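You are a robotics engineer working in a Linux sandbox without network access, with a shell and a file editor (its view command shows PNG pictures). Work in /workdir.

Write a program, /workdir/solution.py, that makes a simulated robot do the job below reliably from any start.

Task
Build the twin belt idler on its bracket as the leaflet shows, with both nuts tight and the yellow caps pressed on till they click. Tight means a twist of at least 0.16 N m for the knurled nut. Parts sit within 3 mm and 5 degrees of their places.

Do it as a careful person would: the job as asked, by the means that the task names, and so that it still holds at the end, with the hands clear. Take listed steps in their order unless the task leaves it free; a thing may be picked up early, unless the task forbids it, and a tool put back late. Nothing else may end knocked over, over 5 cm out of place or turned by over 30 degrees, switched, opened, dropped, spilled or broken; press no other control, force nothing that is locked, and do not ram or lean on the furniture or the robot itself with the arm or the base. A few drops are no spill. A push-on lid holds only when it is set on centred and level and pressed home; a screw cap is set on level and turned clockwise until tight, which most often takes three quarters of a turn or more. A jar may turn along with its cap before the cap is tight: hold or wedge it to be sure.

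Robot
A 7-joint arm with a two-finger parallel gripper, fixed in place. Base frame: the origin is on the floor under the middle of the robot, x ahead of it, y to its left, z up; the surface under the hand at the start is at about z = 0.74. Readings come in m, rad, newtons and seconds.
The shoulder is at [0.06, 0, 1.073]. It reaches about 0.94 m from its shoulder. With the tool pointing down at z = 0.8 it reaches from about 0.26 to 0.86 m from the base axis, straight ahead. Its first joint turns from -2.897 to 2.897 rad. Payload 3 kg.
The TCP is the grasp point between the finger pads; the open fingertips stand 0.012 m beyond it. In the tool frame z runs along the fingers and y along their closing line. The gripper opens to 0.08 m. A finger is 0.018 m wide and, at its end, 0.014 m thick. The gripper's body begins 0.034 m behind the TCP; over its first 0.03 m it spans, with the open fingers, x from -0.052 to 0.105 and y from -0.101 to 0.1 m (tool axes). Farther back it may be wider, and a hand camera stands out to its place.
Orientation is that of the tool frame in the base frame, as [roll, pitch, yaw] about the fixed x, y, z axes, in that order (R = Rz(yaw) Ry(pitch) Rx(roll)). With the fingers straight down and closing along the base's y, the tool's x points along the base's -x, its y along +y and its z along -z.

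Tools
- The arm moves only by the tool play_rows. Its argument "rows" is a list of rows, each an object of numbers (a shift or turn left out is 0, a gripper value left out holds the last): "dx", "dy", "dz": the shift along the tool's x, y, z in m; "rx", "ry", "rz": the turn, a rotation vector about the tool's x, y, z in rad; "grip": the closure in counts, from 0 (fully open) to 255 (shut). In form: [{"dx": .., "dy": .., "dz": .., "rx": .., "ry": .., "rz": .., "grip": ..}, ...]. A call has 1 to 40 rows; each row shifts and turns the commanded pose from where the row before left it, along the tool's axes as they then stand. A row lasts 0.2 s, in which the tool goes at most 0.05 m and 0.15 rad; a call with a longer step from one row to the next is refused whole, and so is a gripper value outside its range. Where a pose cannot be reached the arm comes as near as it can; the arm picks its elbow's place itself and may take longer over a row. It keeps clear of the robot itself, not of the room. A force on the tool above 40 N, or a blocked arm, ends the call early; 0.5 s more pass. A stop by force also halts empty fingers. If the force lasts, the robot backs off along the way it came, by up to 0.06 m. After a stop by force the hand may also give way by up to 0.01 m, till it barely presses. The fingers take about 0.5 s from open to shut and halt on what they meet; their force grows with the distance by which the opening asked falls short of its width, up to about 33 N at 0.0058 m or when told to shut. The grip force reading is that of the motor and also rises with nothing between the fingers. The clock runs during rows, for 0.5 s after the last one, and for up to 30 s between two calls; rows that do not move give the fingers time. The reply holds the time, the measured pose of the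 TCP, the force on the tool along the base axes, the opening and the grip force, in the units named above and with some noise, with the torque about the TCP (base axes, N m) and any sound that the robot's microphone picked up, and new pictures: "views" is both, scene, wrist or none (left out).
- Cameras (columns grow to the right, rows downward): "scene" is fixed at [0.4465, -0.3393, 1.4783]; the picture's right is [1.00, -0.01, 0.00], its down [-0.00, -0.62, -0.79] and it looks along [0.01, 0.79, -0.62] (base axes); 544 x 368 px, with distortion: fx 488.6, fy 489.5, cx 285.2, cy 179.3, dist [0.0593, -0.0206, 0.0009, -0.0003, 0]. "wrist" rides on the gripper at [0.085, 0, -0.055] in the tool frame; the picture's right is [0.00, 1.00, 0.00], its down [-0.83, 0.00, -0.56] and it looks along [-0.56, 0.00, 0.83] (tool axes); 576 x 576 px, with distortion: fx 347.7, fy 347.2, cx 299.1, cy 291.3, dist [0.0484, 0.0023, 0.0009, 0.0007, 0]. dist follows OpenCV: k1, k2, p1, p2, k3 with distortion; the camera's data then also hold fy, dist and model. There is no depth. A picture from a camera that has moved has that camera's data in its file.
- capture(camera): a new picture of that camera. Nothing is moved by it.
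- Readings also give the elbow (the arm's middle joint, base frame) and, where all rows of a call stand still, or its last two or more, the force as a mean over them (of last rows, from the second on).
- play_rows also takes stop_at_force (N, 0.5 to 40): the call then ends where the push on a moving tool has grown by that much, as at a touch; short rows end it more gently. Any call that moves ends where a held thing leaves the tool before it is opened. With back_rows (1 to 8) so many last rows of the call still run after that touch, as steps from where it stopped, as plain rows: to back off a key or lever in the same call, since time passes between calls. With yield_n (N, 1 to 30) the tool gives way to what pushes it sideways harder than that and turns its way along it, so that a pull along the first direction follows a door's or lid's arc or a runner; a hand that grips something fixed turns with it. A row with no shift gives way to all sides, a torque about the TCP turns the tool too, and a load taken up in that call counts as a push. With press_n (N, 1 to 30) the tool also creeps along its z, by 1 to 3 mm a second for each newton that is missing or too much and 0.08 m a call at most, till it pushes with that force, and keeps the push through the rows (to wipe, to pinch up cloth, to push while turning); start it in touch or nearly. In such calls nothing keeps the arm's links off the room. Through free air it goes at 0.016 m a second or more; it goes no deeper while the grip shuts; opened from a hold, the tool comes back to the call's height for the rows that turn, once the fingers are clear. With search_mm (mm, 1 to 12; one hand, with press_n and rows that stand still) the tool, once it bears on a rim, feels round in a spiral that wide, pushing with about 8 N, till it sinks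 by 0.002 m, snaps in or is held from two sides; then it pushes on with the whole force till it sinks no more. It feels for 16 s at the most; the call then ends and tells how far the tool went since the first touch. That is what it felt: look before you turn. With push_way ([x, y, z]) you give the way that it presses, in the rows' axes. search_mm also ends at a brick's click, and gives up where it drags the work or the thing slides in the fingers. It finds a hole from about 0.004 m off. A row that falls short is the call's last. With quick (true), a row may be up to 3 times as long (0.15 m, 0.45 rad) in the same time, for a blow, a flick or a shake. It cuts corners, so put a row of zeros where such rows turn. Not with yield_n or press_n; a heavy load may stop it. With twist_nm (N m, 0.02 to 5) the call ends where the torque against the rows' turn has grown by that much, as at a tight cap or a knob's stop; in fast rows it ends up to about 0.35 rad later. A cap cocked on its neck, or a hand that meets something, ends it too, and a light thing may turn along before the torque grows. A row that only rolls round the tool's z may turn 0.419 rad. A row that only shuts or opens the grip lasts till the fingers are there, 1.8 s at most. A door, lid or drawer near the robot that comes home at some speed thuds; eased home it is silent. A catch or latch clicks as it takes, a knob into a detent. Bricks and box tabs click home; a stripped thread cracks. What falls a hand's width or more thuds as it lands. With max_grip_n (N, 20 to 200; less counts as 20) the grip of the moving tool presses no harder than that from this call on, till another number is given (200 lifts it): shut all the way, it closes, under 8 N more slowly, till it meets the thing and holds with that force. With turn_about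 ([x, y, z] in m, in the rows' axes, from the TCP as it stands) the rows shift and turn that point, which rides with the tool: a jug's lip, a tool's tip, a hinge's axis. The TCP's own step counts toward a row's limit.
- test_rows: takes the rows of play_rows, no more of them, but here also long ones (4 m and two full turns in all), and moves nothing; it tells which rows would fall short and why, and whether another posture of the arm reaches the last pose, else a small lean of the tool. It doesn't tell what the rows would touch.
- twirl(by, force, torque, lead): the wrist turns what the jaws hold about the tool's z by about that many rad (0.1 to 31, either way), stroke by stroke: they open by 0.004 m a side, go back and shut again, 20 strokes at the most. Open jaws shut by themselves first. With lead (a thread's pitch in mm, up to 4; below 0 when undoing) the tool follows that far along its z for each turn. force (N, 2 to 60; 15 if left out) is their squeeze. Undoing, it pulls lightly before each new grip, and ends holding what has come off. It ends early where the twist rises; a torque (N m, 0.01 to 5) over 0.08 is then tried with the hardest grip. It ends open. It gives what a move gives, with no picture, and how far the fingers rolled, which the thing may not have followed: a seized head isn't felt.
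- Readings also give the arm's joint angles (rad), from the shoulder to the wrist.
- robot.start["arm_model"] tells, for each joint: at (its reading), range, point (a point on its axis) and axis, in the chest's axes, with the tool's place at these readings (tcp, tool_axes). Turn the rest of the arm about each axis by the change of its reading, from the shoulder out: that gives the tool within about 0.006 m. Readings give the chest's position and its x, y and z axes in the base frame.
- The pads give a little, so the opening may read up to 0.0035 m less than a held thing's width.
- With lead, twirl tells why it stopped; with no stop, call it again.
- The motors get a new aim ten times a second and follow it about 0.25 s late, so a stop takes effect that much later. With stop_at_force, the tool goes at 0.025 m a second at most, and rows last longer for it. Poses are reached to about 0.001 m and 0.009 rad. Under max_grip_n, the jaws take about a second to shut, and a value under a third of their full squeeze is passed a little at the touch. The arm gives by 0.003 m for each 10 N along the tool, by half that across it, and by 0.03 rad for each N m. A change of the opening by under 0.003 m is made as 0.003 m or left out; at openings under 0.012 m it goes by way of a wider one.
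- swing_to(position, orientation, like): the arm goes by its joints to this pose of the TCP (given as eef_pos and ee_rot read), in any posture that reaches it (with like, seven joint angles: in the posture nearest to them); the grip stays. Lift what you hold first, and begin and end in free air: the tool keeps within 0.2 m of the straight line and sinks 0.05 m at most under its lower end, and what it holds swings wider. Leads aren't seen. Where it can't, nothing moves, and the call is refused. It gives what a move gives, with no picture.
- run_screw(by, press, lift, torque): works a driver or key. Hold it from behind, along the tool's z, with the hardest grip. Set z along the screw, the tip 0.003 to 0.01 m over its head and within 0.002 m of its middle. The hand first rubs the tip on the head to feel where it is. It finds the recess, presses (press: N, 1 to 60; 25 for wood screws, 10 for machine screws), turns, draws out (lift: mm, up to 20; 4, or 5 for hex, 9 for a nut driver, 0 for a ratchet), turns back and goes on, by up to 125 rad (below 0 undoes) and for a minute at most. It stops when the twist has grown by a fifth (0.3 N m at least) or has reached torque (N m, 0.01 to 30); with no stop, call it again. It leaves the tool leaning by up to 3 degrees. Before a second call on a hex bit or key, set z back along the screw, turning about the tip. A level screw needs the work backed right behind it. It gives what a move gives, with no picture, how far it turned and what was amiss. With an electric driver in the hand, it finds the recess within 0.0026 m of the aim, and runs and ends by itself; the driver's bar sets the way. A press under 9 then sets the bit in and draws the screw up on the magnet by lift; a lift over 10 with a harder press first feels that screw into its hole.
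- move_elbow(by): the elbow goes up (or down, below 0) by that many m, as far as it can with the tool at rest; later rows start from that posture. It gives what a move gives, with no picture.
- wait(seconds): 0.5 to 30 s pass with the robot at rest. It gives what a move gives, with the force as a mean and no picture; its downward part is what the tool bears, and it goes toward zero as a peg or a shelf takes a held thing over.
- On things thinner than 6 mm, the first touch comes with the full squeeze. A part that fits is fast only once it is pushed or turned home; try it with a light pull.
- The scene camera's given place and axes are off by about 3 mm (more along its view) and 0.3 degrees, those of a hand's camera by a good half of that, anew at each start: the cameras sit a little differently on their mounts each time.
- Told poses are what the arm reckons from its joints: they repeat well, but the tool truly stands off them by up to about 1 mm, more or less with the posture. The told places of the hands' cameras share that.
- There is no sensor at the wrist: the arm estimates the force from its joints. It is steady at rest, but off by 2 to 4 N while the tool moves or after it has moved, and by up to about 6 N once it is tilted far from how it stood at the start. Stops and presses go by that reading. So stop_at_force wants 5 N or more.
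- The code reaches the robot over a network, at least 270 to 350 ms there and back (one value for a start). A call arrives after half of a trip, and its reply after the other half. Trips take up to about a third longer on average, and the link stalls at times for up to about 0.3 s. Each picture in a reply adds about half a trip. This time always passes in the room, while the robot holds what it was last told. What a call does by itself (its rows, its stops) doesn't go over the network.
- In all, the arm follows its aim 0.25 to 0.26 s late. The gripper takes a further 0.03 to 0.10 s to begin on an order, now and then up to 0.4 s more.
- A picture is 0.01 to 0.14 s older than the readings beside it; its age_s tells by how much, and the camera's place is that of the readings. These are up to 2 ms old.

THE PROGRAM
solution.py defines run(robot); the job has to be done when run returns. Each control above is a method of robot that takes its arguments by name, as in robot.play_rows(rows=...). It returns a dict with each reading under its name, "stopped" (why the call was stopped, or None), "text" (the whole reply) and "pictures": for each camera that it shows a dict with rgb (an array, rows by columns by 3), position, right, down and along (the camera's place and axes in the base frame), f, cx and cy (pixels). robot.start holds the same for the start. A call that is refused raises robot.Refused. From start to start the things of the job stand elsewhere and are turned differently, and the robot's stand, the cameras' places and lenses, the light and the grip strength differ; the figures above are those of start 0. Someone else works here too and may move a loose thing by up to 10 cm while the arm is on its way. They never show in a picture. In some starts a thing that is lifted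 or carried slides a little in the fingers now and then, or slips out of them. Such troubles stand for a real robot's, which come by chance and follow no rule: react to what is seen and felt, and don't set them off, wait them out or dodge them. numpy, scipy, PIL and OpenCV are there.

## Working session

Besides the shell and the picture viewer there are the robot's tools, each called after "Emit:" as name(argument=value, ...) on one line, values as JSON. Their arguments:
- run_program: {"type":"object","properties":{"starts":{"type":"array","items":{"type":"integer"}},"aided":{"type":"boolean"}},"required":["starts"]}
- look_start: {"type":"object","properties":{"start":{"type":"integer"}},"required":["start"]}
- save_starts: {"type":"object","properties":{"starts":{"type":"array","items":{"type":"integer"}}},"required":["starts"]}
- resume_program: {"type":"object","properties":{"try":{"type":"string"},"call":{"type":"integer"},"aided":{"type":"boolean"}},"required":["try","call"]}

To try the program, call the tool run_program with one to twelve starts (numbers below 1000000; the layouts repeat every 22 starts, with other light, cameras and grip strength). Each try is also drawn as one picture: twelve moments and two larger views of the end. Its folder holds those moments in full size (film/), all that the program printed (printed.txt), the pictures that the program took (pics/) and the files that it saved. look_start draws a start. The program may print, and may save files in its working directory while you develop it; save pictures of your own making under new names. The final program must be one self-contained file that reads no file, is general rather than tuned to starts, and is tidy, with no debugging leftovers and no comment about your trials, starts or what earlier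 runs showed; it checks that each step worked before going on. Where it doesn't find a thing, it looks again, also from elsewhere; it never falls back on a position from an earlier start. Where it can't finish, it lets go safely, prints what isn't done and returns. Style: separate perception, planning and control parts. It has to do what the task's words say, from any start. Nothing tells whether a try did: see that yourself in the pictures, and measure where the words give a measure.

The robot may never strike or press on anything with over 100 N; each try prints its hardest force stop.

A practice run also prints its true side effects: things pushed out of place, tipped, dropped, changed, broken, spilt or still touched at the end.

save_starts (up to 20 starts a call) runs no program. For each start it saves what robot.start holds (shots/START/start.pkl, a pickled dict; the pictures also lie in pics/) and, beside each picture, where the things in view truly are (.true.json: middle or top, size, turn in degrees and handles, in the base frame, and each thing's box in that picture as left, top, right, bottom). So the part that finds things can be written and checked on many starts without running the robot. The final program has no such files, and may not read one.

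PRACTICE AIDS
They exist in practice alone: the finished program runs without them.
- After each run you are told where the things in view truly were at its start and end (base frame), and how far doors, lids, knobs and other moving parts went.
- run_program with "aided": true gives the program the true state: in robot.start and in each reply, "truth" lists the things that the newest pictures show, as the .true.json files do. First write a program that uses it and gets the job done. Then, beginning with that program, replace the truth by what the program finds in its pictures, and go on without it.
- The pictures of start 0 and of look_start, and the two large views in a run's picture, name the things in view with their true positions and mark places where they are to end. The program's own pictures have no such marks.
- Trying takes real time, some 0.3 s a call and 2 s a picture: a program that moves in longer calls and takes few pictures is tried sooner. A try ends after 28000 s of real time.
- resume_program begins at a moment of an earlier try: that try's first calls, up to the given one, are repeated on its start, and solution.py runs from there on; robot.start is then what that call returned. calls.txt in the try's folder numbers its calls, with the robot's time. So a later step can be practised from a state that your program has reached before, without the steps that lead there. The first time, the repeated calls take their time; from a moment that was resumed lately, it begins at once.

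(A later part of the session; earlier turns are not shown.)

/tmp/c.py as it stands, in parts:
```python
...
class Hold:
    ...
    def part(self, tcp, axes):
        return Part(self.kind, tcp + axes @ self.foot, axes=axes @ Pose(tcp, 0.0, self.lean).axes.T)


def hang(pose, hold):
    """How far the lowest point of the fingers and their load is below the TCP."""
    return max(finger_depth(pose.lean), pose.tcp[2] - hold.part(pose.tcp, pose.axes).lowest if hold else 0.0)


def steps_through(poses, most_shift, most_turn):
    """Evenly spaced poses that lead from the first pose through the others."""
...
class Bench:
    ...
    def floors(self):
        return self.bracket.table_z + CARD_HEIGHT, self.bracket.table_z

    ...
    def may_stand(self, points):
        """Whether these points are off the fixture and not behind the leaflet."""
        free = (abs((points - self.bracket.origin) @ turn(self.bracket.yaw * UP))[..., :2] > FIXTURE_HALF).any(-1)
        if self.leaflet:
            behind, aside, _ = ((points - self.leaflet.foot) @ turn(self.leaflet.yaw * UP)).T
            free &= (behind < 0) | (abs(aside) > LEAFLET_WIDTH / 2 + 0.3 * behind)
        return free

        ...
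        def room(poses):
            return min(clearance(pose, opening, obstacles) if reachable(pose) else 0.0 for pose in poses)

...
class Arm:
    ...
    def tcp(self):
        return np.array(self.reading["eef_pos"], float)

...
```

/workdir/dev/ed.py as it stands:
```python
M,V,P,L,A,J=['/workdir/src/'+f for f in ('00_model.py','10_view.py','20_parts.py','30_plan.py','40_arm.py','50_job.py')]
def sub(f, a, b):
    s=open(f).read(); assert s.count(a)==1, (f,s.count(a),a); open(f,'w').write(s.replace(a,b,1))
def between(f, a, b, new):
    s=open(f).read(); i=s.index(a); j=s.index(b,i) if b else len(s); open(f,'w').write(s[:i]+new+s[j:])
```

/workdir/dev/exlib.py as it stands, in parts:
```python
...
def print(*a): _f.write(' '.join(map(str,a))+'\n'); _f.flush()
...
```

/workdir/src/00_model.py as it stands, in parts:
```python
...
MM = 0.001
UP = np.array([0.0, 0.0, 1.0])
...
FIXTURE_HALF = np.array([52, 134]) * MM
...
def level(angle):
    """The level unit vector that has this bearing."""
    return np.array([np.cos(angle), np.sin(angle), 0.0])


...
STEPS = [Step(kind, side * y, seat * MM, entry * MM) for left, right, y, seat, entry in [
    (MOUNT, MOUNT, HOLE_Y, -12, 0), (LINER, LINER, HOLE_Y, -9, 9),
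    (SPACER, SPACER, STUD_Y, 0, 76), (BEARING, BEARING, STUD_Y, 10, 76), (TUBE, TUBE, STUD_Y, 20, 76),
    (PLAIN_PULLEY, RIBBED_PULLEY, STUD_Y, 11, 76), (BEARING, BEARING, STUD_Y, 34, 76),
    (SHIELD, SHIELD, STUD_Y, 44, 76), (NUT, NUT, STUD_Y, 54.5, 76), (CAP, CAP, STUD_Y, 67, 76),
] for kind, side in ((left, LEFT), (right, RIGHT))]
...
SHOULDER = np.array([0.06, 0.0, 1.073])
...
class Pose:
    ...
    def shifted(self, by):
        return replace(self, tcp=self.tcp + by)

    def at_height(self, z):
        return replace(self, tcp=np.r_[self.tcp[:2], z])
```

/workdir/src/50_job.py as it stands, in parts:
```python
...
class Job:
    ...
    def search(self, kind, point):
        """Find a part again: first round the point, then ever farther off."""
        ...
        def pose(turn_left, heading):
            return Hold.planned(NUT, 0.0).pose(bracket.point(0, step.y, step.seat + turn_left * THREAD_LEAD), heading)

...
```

View /workdir/pics/b.png

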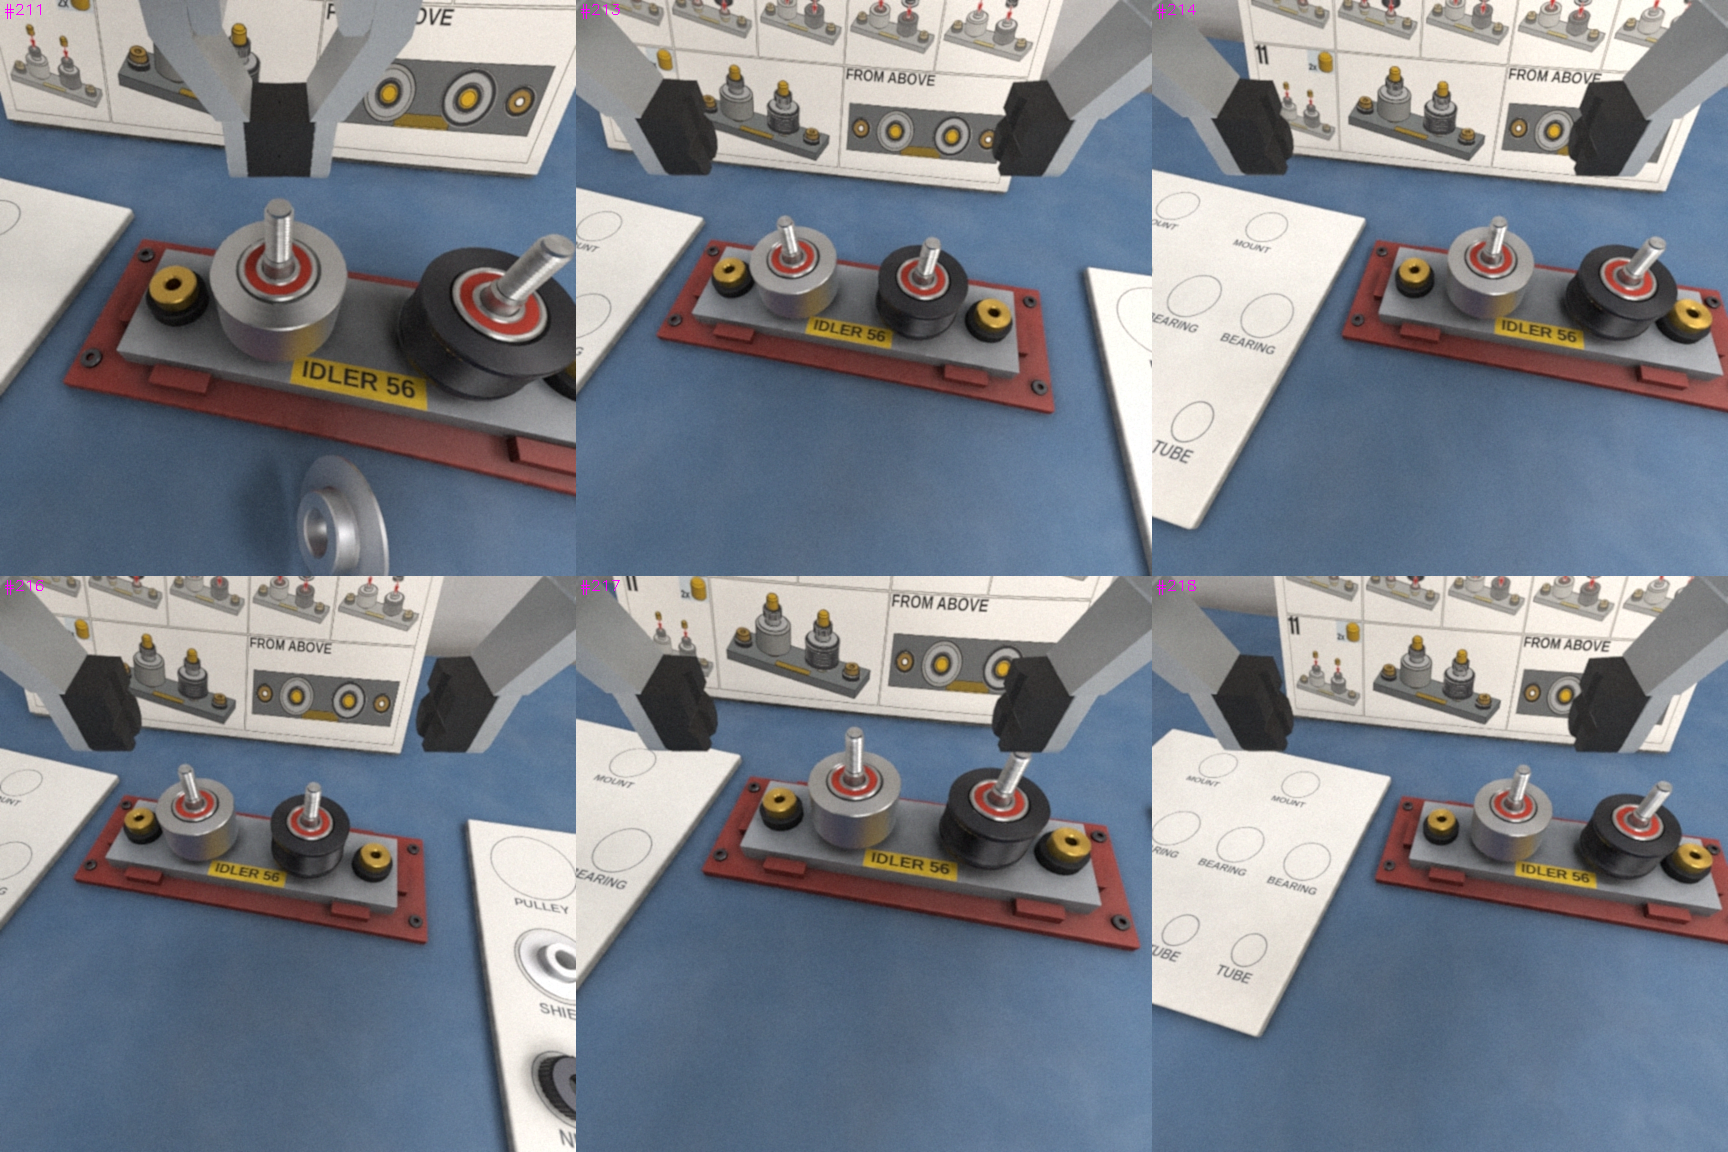

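View /workdir/pics/a.png

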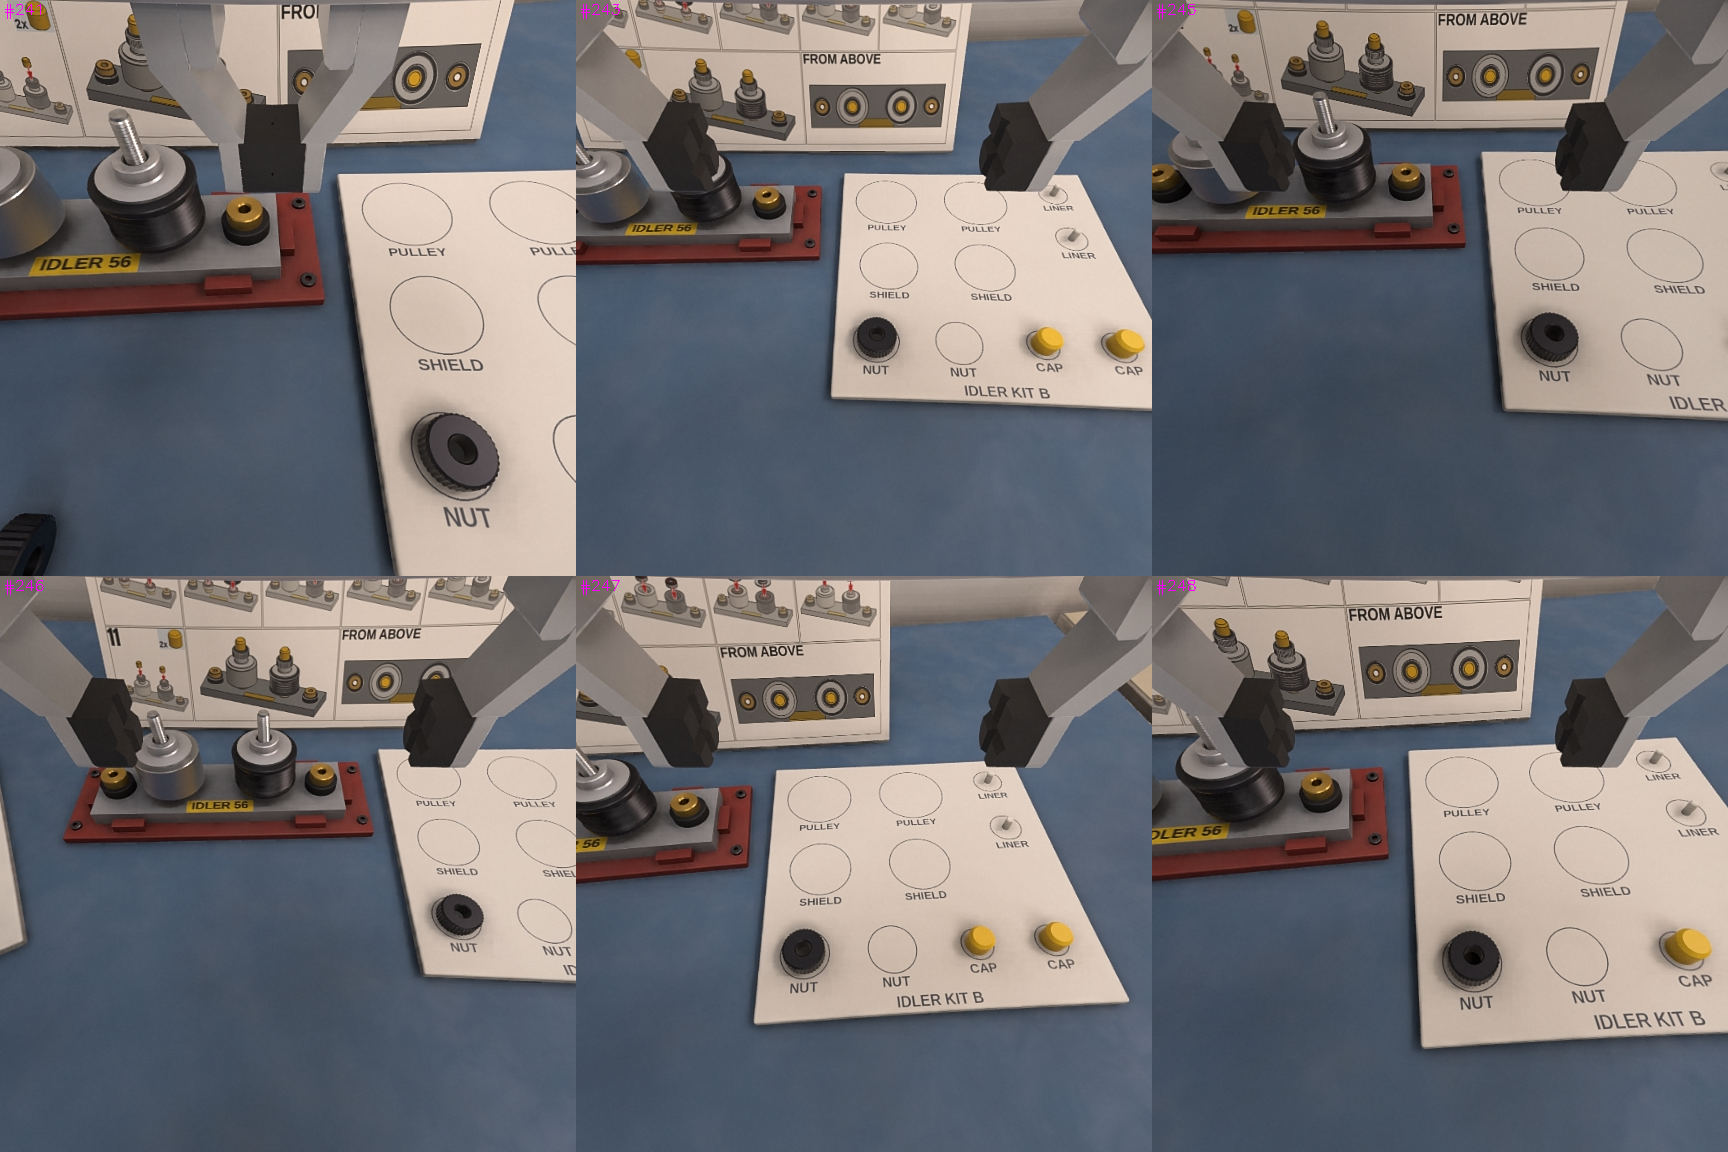

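```bash
cd /workdir && python3 - <<'E'
import cv2,numpy as np
ims=[cv2.imread(f) for f in ['runs/049_start541/film/06_373s.png','runs/049_start541/film/10_1200s.png','runs/049_start547/film/08_607s.png','runs/049_start547/film/11_1206s.png']]
print([i.shape for i in ims])
ims=[cv2.resize(i,(816,552),interpolation=cv2.INTER_CUBIC) for i in ims]
cv2.imwrite('pics/a.png',np.vstack([np.hstack(ims[:2]),np.hstack(ims[2:])]))
E
cat src/30_plan.py
```

```text
[(400, 640, 3), (400, 640, 3), (400, 640, 3), (400, 640, 3)]


# =============================================================================
# Planning
# =============================================================================

class Trouble(Exception):
    """A step did not work out; it may on another go."""


class Impasse(Exception):
    """The job cannot go on."""


JAW_ROOM = 12 * MM                      # how much wider than a part the fingers open
HOVER = 50 * MM                         # how far above a grasp the hand stops to look
TRAVEL_HEIGHT = STUD_TOP + 18 * MM      # of the lowest point of hand and load, above the plate
FREE_AIR_Z = ROUGH_TABLE_Z + 0.2
WIND_LEAST, WIND_MOST = 1.3, 6.8        # the range of a pose's wind
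LEANS = -0.5, 0.9                       # the range of the lean with the fingers at the table
UPPER_ARM, FOREARM, WRIST_OFFSET, WRIST_TO_TCP = 0.3266, 0.3928, 0.088, 0.207
SPANS = 0.22, 0.707                     # the range of the wrist's distance from the shoulder
WRIST_BACKBEND = 0.25                   # how far the hand may bend back from the line of the forearm


def pinch_point(lean):
    """The point between the pads, near their lower corner, at which parts are gripped; in the tool's frame."""
    return np.array([-5 * lean, 0, 8]) * MM


def finger_depth(lean):
    """How far the fingers' lowest edge is below the TCP."""
    return FINGER_HALF_WIDTH * abs(np.sin(lean)) + FINGER_TIP * np.cos(lean)


def easy_wind(lean):
    """The wind that has the wrist on the robot's side."""
    return 2 * np.pi if lean > 0.15 else np.pi


@dataclass(frozen=True)
class Hold:
    """How a part sits in the hand: its foot in the tool's frame, and the lean that has it upright."""
    kind: Kind
    foot: np.ndarray
    lean: float

    @classmethod
    def planned(cls, kind, lean, height=None):
        """The hold that has the fingers' lowest edge at the part's usual height, or at this one."""
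        axes = Pose(np.zeros(3), 0.0, lean).axes
        foot = np.r_[(axes @ pinch_point(lean))[:2], -finger_depth(lean) - (height or kind.hold)]
        return cls(kind, foot @ axes, lean)

    @classmethod
    def measured(cls, part, tcp, axes):
        up = part.axis @ axes
        return cls(part.kind, (part.foot - tcp) @ axes, np.arctan2(up[0], -up[2]))

    def pose(self, foot, heading):
        """The pose that has the part upright with its foot at this point."""
        pose = Pose(foot, heading, self.lean)
        return pose.shifted(-pose.axes @ self.foot)

    def part(self, tcp, axes):
        return Part(self.kind, tcp + axes @ self.foot, axes=axes @ Pose(tcp, 0.0, self.lean).axes.T)


def hang(pose, hold):
    """How far the lowest point of the fingers and their load is below the TCP."""
    return max(finger_depth(pose.lean), pose.tcp[2] - hold.part(pose.tcp, pose.axes).lowest if hold else 0.0)


def steps_through(poses, most_shift, most_turn):
    """Evenly spaced poses that lead from the first pose through the others."""
    steps = []
    for a, b in zip(poses, poses[1:]):
        shift, swing, tip = b.tcp - a.tcp, b.heading - a.heading, b.lean - a.lean
        count = int(np.ceil(max(np.linalg.norm(shift) / most_shift, np.hypot(swing, tip) / most_turn)))
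        steps += [Pose(a.tcp + t * shift, a.heading + t * swing, a.lean + t * tip)
                  for t in np.arange(1, count + 1) / max(count, 1)]
    return steps or [poses[-1]]


def reachable(pose):
    """Whether the arm gets there without being folded up, stretched out, or bent back too far at the wrist."""
    fingers, flange = pose.axes[:, 2], pose.tcp - WRIST_TO_TCP * pose.axes[:, 2] - SHOULDER
    along, across = flange @ fingers, np.linalg.norm(np.cross(flange, fingers)) - WRIST_OFFSET
    span = np.hypot(along, across)
    if not SPANS[0] < span < SPANS[1]:
        return False
    forearm = np.arccos((span ** 2 + FOREARM ** 2 - UPPER_ARM ** 2) / (2 * span * FOREARM))
    return forearm - np.arctan2(across, along) < WRIST_BACKBEND


def clearance(pose, opening, obstacles):
    """The distance from the hand to the nearest of these points, counted up to 2 cm."""
    local = (obstacles - pose.tcp) @ pose.axes
    local = local[(abs(local[:, 0] - 0.03) < 0.1) & (abs(local[:, 1]) < 0.125) & (local[:, 2] < 0.032)][:, None]
    low, high = np.vstack([BODY_BOXES, finger_boxes(opening)]).swapaxes(0, 1)
    return np.linalg.norm(local - np.clip(local, low, high), axis=2).min(initial=0.02)


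def crowding(pose, kind, obstacles):
    """A cost that grows as the hand, open round such a part, gets near to things; infinite where it cannot be."""
    room = clearance(pose, kind.width + JAW_ROOM, obstacles) if reachable(pose) else 0.0
    return max(0.0, 2 - room / (4 * MM)) ** 2 if room > MM else np.inf


def lookout(point, height, aside=0.0):
    """An upright pose at that height above a point, from which the hand's camera shows it."""
    towards, back = bearing(point), min(0.45 * height, distance(point) - 0.34)
    return Pose(point + turn(towards * UP) @ [-back, aside, height], towards + np.pi)


def resting(towards):
    """An upright pose on this bearing with free air all round."""
    return Pose(SHOULDER + 0.48 * level(towards), towards + np.pi)


class Bench:
    """What stands where, and the poses and ways that keep the hand clear of it."""

    def __init__(self, bracket, leaflet):
        self.bracket, self.leaflet, self.cards = bracket, leaflet, np.zeros((0, 3))
        self.loose, self.done, self.tried = [], [], []

    @property
    def floors(self):
        return self.bracket.table_z + CARD_HEIGHT, self.bracket.table_z

    def place(self, reach, angle):
        """The point of the table at this distance from the shoulder and this angle from the bracket."""
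        return np.r_[SHOULDER[:2], self.bracket.table_z] + reach * level(bearing(self.bracket.origin) + angle)

    def lacks(self, kind):
        return number_of(kind, self.loose + self.done) < number_of(kind, STEPS)

    def may_stand(self, points):
        """Whether these points are off the fixture and not behind the leaflet."""
        free = (abs((points - self.bracket.origin) @ turn(self.bracket.yaw * UP))[..., :2] > FIXTURE_HALF).any(-1)
        if self.leaflet:
            behind, aside, _ = ((points - self.leaflet.foot) @ turn(self.leaflet.yaw * UP)).T
            free &= (behind < 0) | (abs(aside) > LEAFLET_WIDTH / 2 + 0.3 * behind)
        return free

    def may_lie(self, part):
        """Whether a stray part would be on top of whatever else is there."""
        cover = (self.obstacles(over=part.middle[2] - 5 * MM) - part.middle)[:, :2]
        corners = lattice([-3, 3], [-3, 3]) * MM
        buried = all((np.linalg.norm(cover - corner, axis=1) < 4.5 * MM).any() for corner in corners)
        local = (part.surface - self.bracket.origin) @ turn(self.bracket.yaw * UP)
        local = local[np.hypot(local[:, 0], abs(local[:, 1]) - HOLE_Y) > HOLE_RADIUS + 3 * MM]
        sunk = any(((abs(local[:, :2]) < halves - 3 * MM).all(1) & (local[:, 2] < top - 3 * MM)).any()
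                   for halves, top in [*SLABS, (np.inf, -PLATE_HEIGHT)])
        return not buried and not sunk and 0.3 < distance(part.middle) < 0.9

    def standing(self, part):
        """The part set true on the table or a card, if that is how it stands."""
        for floor in self.floors:
            if part.tilt < 0.12 and abs(part.foot[2] - floor) < 2.5 * MM and self.may_stand(part.foot):
                return Part(part.kind, np.r_[part.middle[:2], floor])
        return None

    def seated(self, step, bracket=None):
        """A step's part on its seat."""
        among = [drum + np.array([0, 1, 1]) * (other.seat - step.seat)
                 for other in self.done if other.y == step.y and other != step for drum in other.kind.drums]
        if not step.in_hole:
            among.append((STUD_RADIUS, -step.seat, STUD_TOP - step.seat))
        return Part(step.kind, (bracket or self.bracket).point(0, step.y, step.seat), among=tuple(among))

    def built(self):
        """The surfaces of the studs and of the parts fitted so far."""
        studs = [self.bracket.point(0, y) + drum_surface(STUD_RADIUS, 0, STUD_TOP) for y in (STUD_Y, -STUD_Y)]
        return studs + [self.seated(step).surface for step in self.done]

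    def obstacles(self, over=None):
        """Points all over what the hand could meet above this height, which is the cards' unless it is given."""
        surfaces = [self.bracket.surface, self.cards, *self.built(), *(part.surface for part in self.loose)]
        if self.leaflet:
            surfaces.append(self.leaflet.surface - 4 * MM * level(self.leaflet.yaw))
        points = np.vstack(surfaces).astype(np.float32)
        return points[points[:, 2] > (self.floors[0] if over is None else over) + 3 * MM]

    def best_heading(self, hold, feet, obstacles):
        """(cost, heading) of the best way to hold the part at all these places."""
        towards = bearing(feet[0])
        best = np.inf, towards + easy_wind(hold.lean)
        for swing in sorted(np.arange(-60, 61) * 0.1, key=abs):
            cost, wind = abs(swing), easy_wind(hold.lean) + swing
            if cost < best[0] and WIND_LEAST < wind < WIND_MOST:
                cost += sum(crowding(hold.pose(foot, towards + wind), hold.kind, obstacles) for foot in feet)
                best = min(best, (cost, towards + wind))
        return best

    def release_height(self, step, hold, heading):
        """How far down the part's foot can be taken before the hand would meet something."""
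        lowest, obstacles = UNFASTENED.get(step.kind, step.seat), self.obstacles()
        for height in np.arange(step.entry, lowest - MM / 2, -MM):
            pose = hold.pose(self.bracket.point(0, step.y, height - MM), heading)
            if min(clearance(pose, hold.kind.width + room, obstacles) for room in (0, JAW_ROOM)) < 1.5 * MM:
                return height
        return lowest

    def place_heading(self, step, hold):
        """(cost, heading) for fitting the held part."""
        lowest = step.seat if step.in_hole else max(step.seat, 42 * MM)
        feet = [self.bracket.point(0, step.y, z) for z in (lowest + 9 * MM, step.entry + 15 * MM)]
        return self.best_heading(hold, feet, self.obstacles())

    def grasp(self, part, step):
        """The pose in which to grip a standing part so that it can also be fitted, if there is one."""
        obstacles, best = self.obstacles(over=part.foot[2]), (np.inf, None)
        leans = (0.6, 0.7, 0.45, 0.3, 0.0) if step.in_hole else (0.0, 0.25, 0.4, 0.55, 0.7)
        for rank, lean in enumerate(leans):
            if 2 * rank < best[0]:
                hold = Hold.planned(part.kind, lean)
                cost, heading = self.best_heading(hold, [part.foot, part.foot + HOVER * UP], obstacles)
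                cost += 2 * rank + self.place_heading(step, hold)[0]
                if cost < best[0]:
                    best = cost, hold.pose(part.foot, heading)
        return best[1]

    def rescue(self, part):
        """The pose in which to grip a stray part so that leaning the hand sets it most nearly upright, if any.

        New poses are preferred to those tried before. At need, the fingertips may touch down on something low,
        or take the part end to end just to bring it into the open.
        """
        waist, best = part.placed((part.kind.hold + part.kind.height) / 2 * UP), (np.inf, None)
        every, tall = (np.vstack([self.obstacles(over=z), part.surface]) for z in (part.lowest, waist[2] - 2 * MM))
        for wind, lean in product(np.arange(WIND_LEAST, WIND_MOST, 0.1), np.linspace(*LEANS, 11)):
            pose = Pose(waist, bearing(waist) + wind, lean)
            askew = abs(part.axis @ pose.axes[:, 1])
            endwise = askew > 0.3
            pose = replace(pose, tcp=(part.middle if endwise else waist) - pose.axes @ pinch_point(lean))
            pose = pose.at_height(max(pose.tcp[2], part.lowest + 2 * MM + finger_depth(lean)))
            upright = 0.0 if endwise else Hold.measured(part, pose.tcp, pose.axes).lean
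            cost = 40 - 6 * askew if endwise else 6 * askew + 12 * abs(upright - np.clip(upright, *LEANS))
            cost += abs(lean) + abs(upright) + 0.2 * abs(wind - easy_wind(lean))
            cost += 5 * sum(pose.resembles(other) for other in self.tried)
            if cost < best[0]:
                way_down = [pose.shifted(z * UP) for z in (0, HOVER, 0.11)]
                cost += min(extra + sum(crowding(place, part.kind, obstacles) for place in way_down)
                            for extra, obstacles in ((0, every), (8, tall)))
                best = min(best, (cost, pose), key=lambda option: option[0])
        self.tried += [best[1]] if best[1] else []
        return best[1]

    def parking(self, hold):
        """The pose that sets a held part down on the free table before the bracket, as nearly upright as may be."""
        obstacles = self.obstacles(over=self.bracket.table_z)
        spot = max((self.place(distance(self.bracket.origin) - 0.14, angle) for angle in np.arange(-0.2, 0.21, 0.05)),
                   key=lambda point: np.linalg.norm(obstacles - point, axis=1).min())
        leaning = Hold(hold.kind, np.zeros(3), np.clip(hold.lean, *LEANS))
        tcp = spot + (hang(leaning.pose(spot, 0.0), hold) + 0.5 * MM) * UP
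        heading = self.best_heading(leaning, [tcp, tcp + (PLATE_HEIGHT + TRAVEL_HEIGHT) * UP], obstacles)[1]
        return leaning.pose(tcp, heading)

    def pushing(self, step, bracket):
        """The pose that has the fingertips on the top of the step's part, or as far down as the hand can go."""
        hold = Hold.planned(step.kind, 0.6 if step.in_hole else 0.0, step.kind.height)
        heading = self.place_heading(step, hold)[1]
        return hold.pose(bracket.point(0, step.y, self.release_height(step, hold, heading)), heading)

    def stroke(self, tcp, opening):
        """The widest range of headings through which the upright hand can roll here."""
        obstacles, towards, ends = self.obstacles(), bearing(tcp), []
        for way, limit in ((-0.1, WIND_LEAST + 0.1), (0.1, 2 * np.pi)):
            wind = np.pi
            while way * (limit - wind) > 0 and clearance(Pose(tcp, towards + wind + way), opening, obstacles) > 4 * MM:
                wind += way
            ends.append(towards + wind)
        return ends

    def raised(self, pose, hold=None):
        """The pose lifted so that the hand and its load are above the studs."""
        return pose.at_height(max(pose.tcp[2], self.bracket.origin[2] + TRAVEL_HEIGHT + hang(pose, hold)))

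    def route(self, start, goal, opening, hold=None):
        """Up, across and down; by way of the robot's side of the table where the straight way is not clear.

        Wide turns are made upright, since they would twist the arm if the hand leant.
        """
        up, over, obstacles = self.raised(start, hold), self.raised(goal, hold), self.obstacles()
        wide_turn = abs(goal.wind - start.wind) > 1.5
        across = [self.raised(replace(pose, lean=0.0), hold) if wide_turn else pose for pose in (up, over)]

        def room(poses):
            return min(clearance(pose, opening, obstacles) if reachable(pose) else 0.0 for pose in poses)

        if clearance(goal, opening, obstacles) == 0:
            raise Trouble("there is no room for the hand")
        options, enough = [], min(12 * MM, room([up, over]) - MM)
        for back in (0.0, 0.05, 0.1, 0.15):
            way = [up, *(pose.shifted(-back * level(bearing(pose.tcp))) for pose in across), over]
            options.append((room(steps_through(way, 0.02, 0.12)), way))
            if options[-1][0] >= enough:
                break
        return max(options, key=lambda option: option[0])[1] + [goal]
```

View /workdir/pics/a.png

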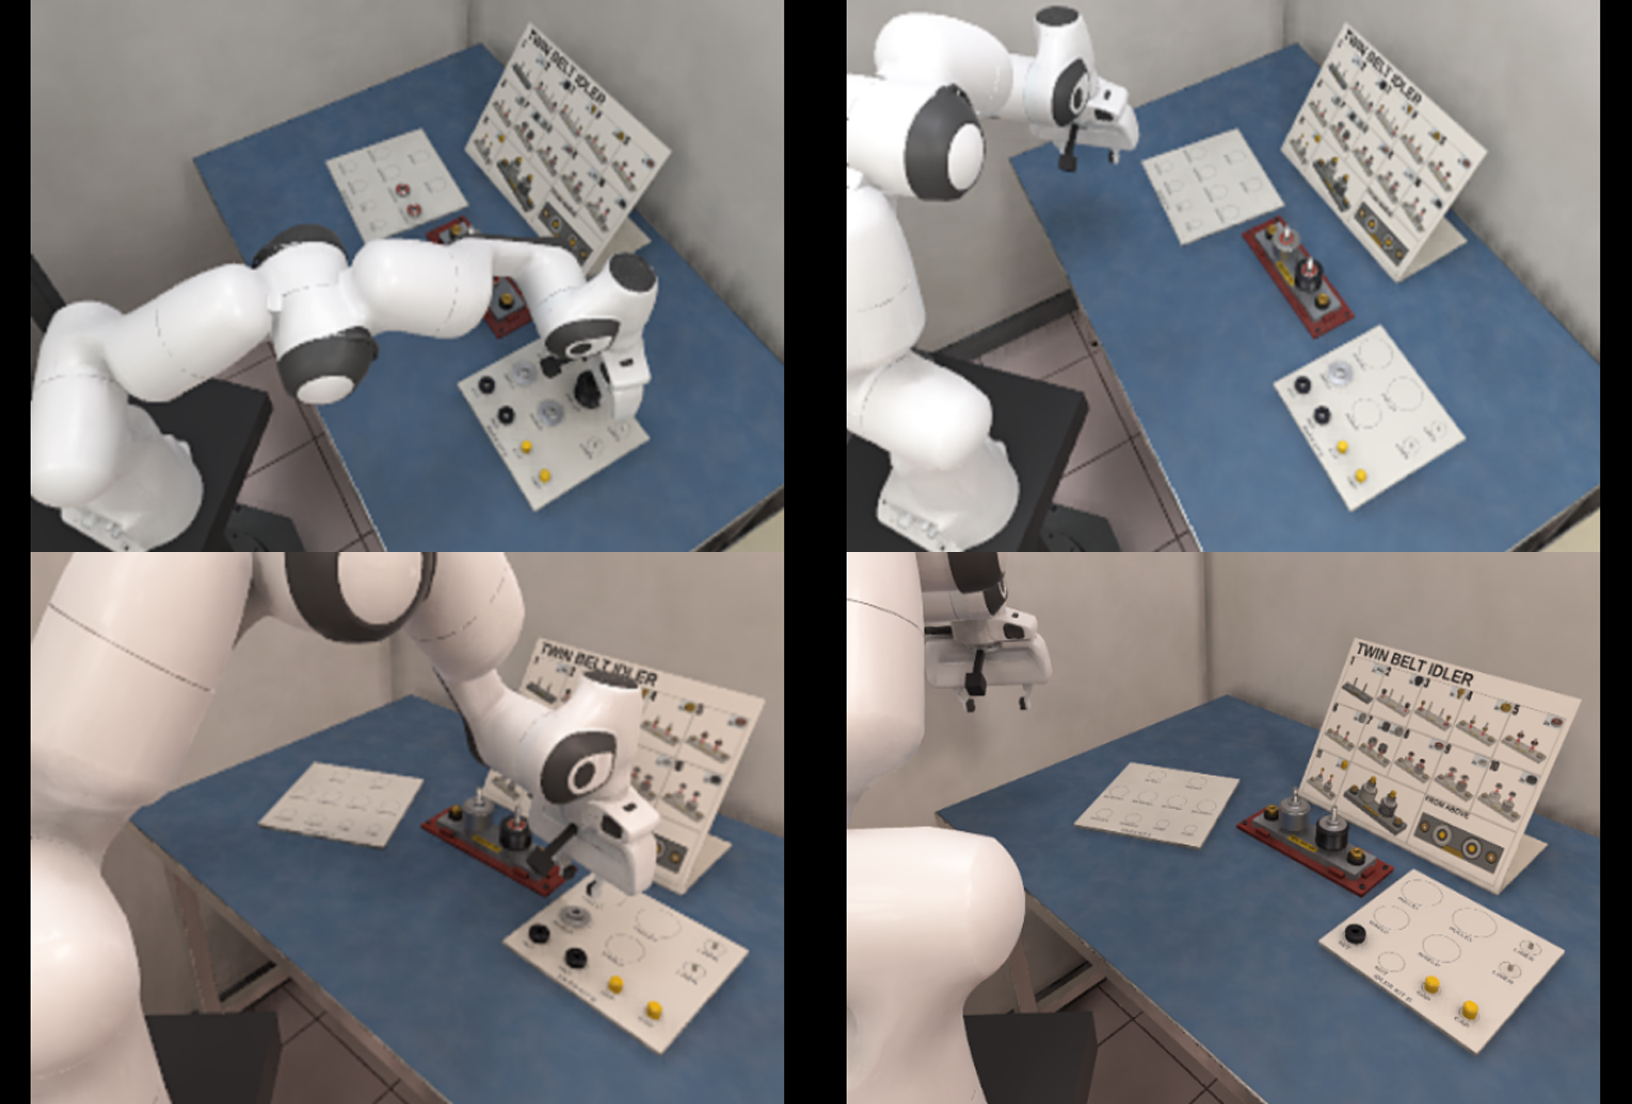

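```bash
cd /workdir && cat > dev/falls.py <<'E'
import glob,re,numpy as np
n=0
for f in sorted(glob.glob('runs/*/log.txt')):
    L=open(f).read().split('\n')
    for i,l in enumerate(L):
        if l.startswith('TROUBLE') and 'slipped' in l:
            take=[x for x in L[:i] if x.startswith('TAKE')]
            if not take: continue
            p=np.array(re.search(r'\[(.*?)\]',take[-1])[1].split(),float)
            out=None
            for x in L[i+1:]:
                if x.startswith(('TAKE','RESCUE','SEAT','TROUBLE')): break
                if x.startswith('ROUND') and 'array' in x:
                    s=float(re.search(r'score ([\d.]+)',x)[1])
                    if not out or s>out[2]: out=(np.array(eval(re.search(r'array\((.*?)\)',x)[1])),float(re.search(r'tilt ([\d.]+)',x)[1]),s)
            b=re.search(r'origin=array\((.*?)\)','\n'.join(L)); y=re.search(r'yaw=np.float64\((.*?)\)','\n'.join(L))
            if not b or not y: continue
            b=np.array(eval(b[1])); y=float(y[1]); R=np.array([[np.cos(y),-np.sin(y),0],[np.sin(y),np.cos(y),0],[0,0,1]])
            loc=lambda q:((q-b)@R*1e3).round().astype(int).tolist()
            print(f[5:17],take[-1][5:].split('[')[0].ljust(20),'from',loc(p)[:2],'->',(loc(out[0]),out[1],out[2]) if out else 'seat?'); n+=1
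print(n)
E
python3 dev/falls.py; grep -l "nowhere" runs/*/printed.txt | tr '\n' ' '; echo; for r in 038 046 048 049; do cat runs/${r}_*/printed.txt | grep -c slipped; done
```

```text
030_start204 right liner          from [5, -386] -> ([0, -460, -12], 1.29, 0.69)
030_start204 right liner          from [-144, 35] -> seat?
030_start213 left nut             from [-108, -310] -> ([-107, -317, -9], 0.0, 0.85)
030_start213 left cap             from [-110, -428] -> ([-79, -312, -7], 0.0, 0.87)
030_start217 right ribbed pulley  from [15, -296] -> ([16, -296, 2], 0.04, 0.84)
036_start221 left rubber mount    from [21, 369] -> seat?
036_start221 left bearing         from [-60, 415] -> ([-62, 417, -9], 0.0, 0.81)
036_start221 left cap             from [-144, -373] -> ([-69, -169, -7], 0.0, 0.74)
036_start309 right liner          from [-36, -377] -> ([-80, -349, -4], 1.26, 0.79)
036_start309 right spacer         from [-138, 345] -> ([-25, 168, -17], 0.0, 0.94)
036_start309 right spacer         from [-25, 168] -> ([-76, 324, -8], 0.0, 0.8)
036_start371 left shield          from [-64, -288] -> ([-64, -289, -10], 0.0, 0.78)
036_start379 left liner           from [-47, -398] -> ([-1, -385, -5], 2.55, 0.55)
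046_start379 right ribbed pulley  from [-45, -317] -> ([-43, -317, 1], 0.0, 0.64)
046_start514 left rubber mount    from [9, 406] -> seat?
046_start514 right nut            from [-88, -223] -> ([-90, -102, -15], 0.0, 0.93)
046_start515 left shield          from [-69, -336] -> ([-68, -334, -9], 0.0, 0.77)
046_start517 left nut             from [-160, -277] -> ([-94, -144, -16], 0.0, 0.92)
046_start518 left spacer          from [-169, 347] -> ([-114, 255, -10], 0.0, 0.84)
046_start518 right bearing        from [-39, 201] -> ([-36, 177, -9], 0.0, 0.78)
046_start518 left cap             from [-150, -371] -> ([-61, -126, -13], 0.0, 0.88)
046_start520 right ribbed pulley  from [-2, -334] -> ([-3, -335, 2], 0.02, 0.82)
046_start521 left nut             from [-110, -310] -> ([-132, -367, -8], 0.0, 0.77)
048_start524 left spacer          from [-121, 443] -> ([-123, 442, -9], 0.0, 0.86)
048_start524 right tube           from [-182, 279] -> ([-100, 125, -14], 0.0, 0.84)
048_start529 left liner           from [25, -379] -> ([19, -384, -1], 0.58, 0.74)
048_start529 left spacer          from [-141, 405] -> ([-55, 163, -17], 0.0, 0.92)
048_start529 left nut             from [-140, -256] -> ([-90, -174, -8], 0.0, 0.78)
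28
runs/037_start404/printed.txt runs/049_start541/printed.txt runs/049_start547/printed.txt 
1
10
5
8
```

```bash
cd /workdir && rm -rf src_bak5 && cp -r src src_bak5 && cat > dev/e60.py <<'E'
from ed import *
sub(L,'''def crowding(pose, kind, obstacles):''','''def load_clearance(part, obstacles):
    """The distance from an upright part, or from the space above it, to the nearest of these points."""
    offset = obstacles - part.foot
    gaps = np.c_[np.linalg.norm(offset[:, :2], axis=1) - part.kind.radius, -offset[:, 2]]
    return np.linalg.norm(np.maximum(gaps, 0), axis=1).min()


def crowding(pose, kind, obstacles):''')
sub(L,'''    def route(self, start, goal, opening, hold=None):
        """Up, across and down; by way of the robot's side of the table where the straight way is not clear.

        Wide turns are made upright, since they would twist the arm if the hand leant.
        """
''','''    def low_way(self, start, goal, hold):
        """A way onto the bracket that keeps a load near the table: just over the loose parts, and in from the front."""
        away = level(self.bracket.yaw) * np.sign(level(self.bracket.yaw) @ (self.bracket.origin - SHOULDER))
        left = np.cross(UP, away)
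        front = goal.shifted(-(FIXTURE_HALF[0] + hold.kind.radius + HEADROOM) * away)
        corner_y = np.clip((start.tcp - self.bracket.origin) @ left, -FIXTURE_HALF[1], FIXTURE_HALF[1])
        corner = front.shifted((corner_y - (goal.tcp - self.bracket.origin) @ left) * left)
        tallest = max(step.kind.height for step in STEPS if step not in self.done)
        low = self.floors[0] + tallest + HEADROOM + hang(goal, hold)
        high = max(low, goal.tcp[2] + 5 * MM)
        return [start.at_height(max(low, start.tcp[2])), corner.at_height(low), front.at_height(low),
                front.at_height(high), goal.at_height(high)]

    def route(self, start, goal, opening, hold=None):
        """Up, across and down; by way of the robot's side of the table where the straight way is not clear.

        A load is taken to the bracket by the low way if that is clear.
        Wide turns are made upright, since they would twist the arm if the hand leant.
        """
''')
sub(L,'''        options, enough = [], min(12 * MM, room([up, over]) - MM)
''','''        if hold and not wide_turn and not self.may_stand(goal.tcp):
            way = self.low_way(start, goal, hold)
            steps = steps_through(way, 0.01, 0.06)
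            load_room = min(load_clearance(hold.part(pose.tcp, pose.axes), obstacles) for pose in steps)
            if load_room > 8 * MM and room(steps) >= min(8 * MM, room([way[0], goal]) - MM):
                return way + [goal]
        options, enough = [], min(12 * MM, room([up, over]) - MM)
''')
sub(L,'''FREE_AIR_Z = ROUGH''','''HEADROOM = 10 * MM                      # between a load and what it is carried past
FREE_AIR_Z = ROUGH''')
E
cd dev && python3 e60.py && cd .. && ls dev | tr '\n' ' '; grep -l "bench.grasp\|\.grasp(" dev/*.py
```

```text
ba.py ba1.py build.sh cal.pkl cam.py catch.py clean.sh collect.py d1.py e1.py e2.py e3.py e4.py e5.py e6.py e60.py e7.py e8.py e9.py ed.py edit_tmp.py exlib.py exp.sh expo.py falls.py hand.py knurl.py leaf.py lib.py liner.py mg.py mkset.py mkset2.py mkset3.py mont.py prof.py proxy.py raw.py rec.py rounds.py rz.py rz2.py show.py story.py sum.py survey.pkl t_cal.py t_cap.py t_col.py t_col2.py t_find.py t_find2.py t_fit.py t_flat.py t_flat2.py t_plan.py t_score.py t_spot.py t_stray.py t_stray2.py t_stray3.py t_stray4.py tags.py tune.py v1.py v2.py v3.py v4.py v5.py v6.py v7.py v8.py v9.py x8.npy dev/t_plan.py
```

```bash
cd /workdir && cat dev/t_plan.py; cat dev/build.sh; cat dev/proxy.py | head -70
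```

```text
from lib import *
for name,L,m,b in data():
    if name[-2:] not in sys.argv[1:]: continue
    V=[mkview(r,m) for r in L if r.get('tags',{}).get('kind')=='survey']
    t=time.time(); B=Bench(b,find_leaflet([mkview(L[1],m)]+V,b)); B.loose=[p for p in find_parts(V,B.floors,B.may_stand) if p.looks>1]
    print(name,len(B.loose),'%.1fs'%(time.time()-t),[p.kind.name for p in B.loose if p.foot[2]<.745]); pose=lookout(b.origin,.2); out=[]; t=time.time()
    for s in STEPS:
        c=[p for p in B.loose if p.kind is s.kind]
        if not c: continue
        p=max(c,key=lambda p:np.linalg.norm(p.foot-SHOULDER)); h,hd=B.grasp(p,s); B.loose.remove(p); P=h.pose(p.foot,hd); w=s.kind.width+JAW_ROOM
        r1=B.route(pose,P,w); c,hp=B.place_heading(s,h); ob=B.obstacles(); rel=B.release_height(s,h,hp,ob); pose=h.pose(b.point(0,s.y,rel),hp); r2=B.route(P,pose,w,h)
        out.append('%s l%.2f w%.1f c%.0f|w%.2f %.1f rel%.0f b%.0f,%.0f'%(s.kind.name[:6],h.lean,hd-bearing(p.foot),clearance(P,w,ob)*1e3,hp-bearing(pose.tcp),c,rel*1e3,np.linalg.norm(r1[0].tcp-r1[1].tcp)*100,np.linalg.norm(r2[0].tcp-r2[1].tcp)*100))
        B.done.append(s)
    print('; '.join(out),'%.1fs'%(time.time()-t))
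#!/bin/bash
cd /workdir && cat src/*.py dev/proxy.py > solution.py && python3 -c "import ast;ast.parse(open('solution.py').read())"


# ---- development wrapper ----
import pickle as _pickle, time as _time, builtins as _bi, traceback as _tb
_W = globals().get("_W", 110); ALWAYS = globals().get("ALWAYS", False)
_logf = open('log.txt', 'w')
np.set_printoptions(precision=4, suppress=True, linewidth=220)
def dbg(*a):
    _logf.write(' '.join(map(str, a)) + '\n'); _logf.flush()
class _Proxy:
    def __init__(s, r):
        s._r = r; s.start = r.start; s.Refused = r.Refused; s.log = [r.start]; s.t0 = _time.time()
    def __getattr__(s, name):
        f = getattr(s._r, name)
        def call(**kw):
            r = f(**kw); r['kw'] = {k: v for k, v in kw.items()}; s.log.append(r)
            std = ('clock', 'eef_pos', 'ee_rot', 'contact_force', 'mean force', 'torque', 'gripper_width', 'grip_force', 'joint angles', 'elbow', 'joints allow', 'chest', 'truth')
            ex = [l[:_W] for l in r['text'].split('\n') if not l.startswith(std)]
            if 'eef_pos' in r:
                dbg('  #%d' % (len(s.log) - 1), 't%.0f/%.0f' % (r['clock'], _time.time() - s.t0), len(kw.get('rows', ())), {k: v for k, v in kw.items() if k != 'rows'} or '', r['eef_pos'], 'F', r['contact_force'], 'T', r['torque'][2], 'q7', r['joint angles'][6], 'w', r['gripper_width'], r['grip_force'], ex or '')
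            else:
                dbg('  #%d' % (len(s.log) - 1), name, kw)
            return r
        return call
_run = run
def run(robot):
    global _P
    _P = _Proxy(robot)
    try:
        _run(_P)
    except Exception:
        dbg(_tb.format_exc()); _bi.print(_tb.format_exc()[-150:])
    finally:
        _pickle.dump(_P.log, open('log.pkl', 'wb'))
def tag(**kw):
    _P.log[-1].setdefault('tags', {}).update(kw)
```

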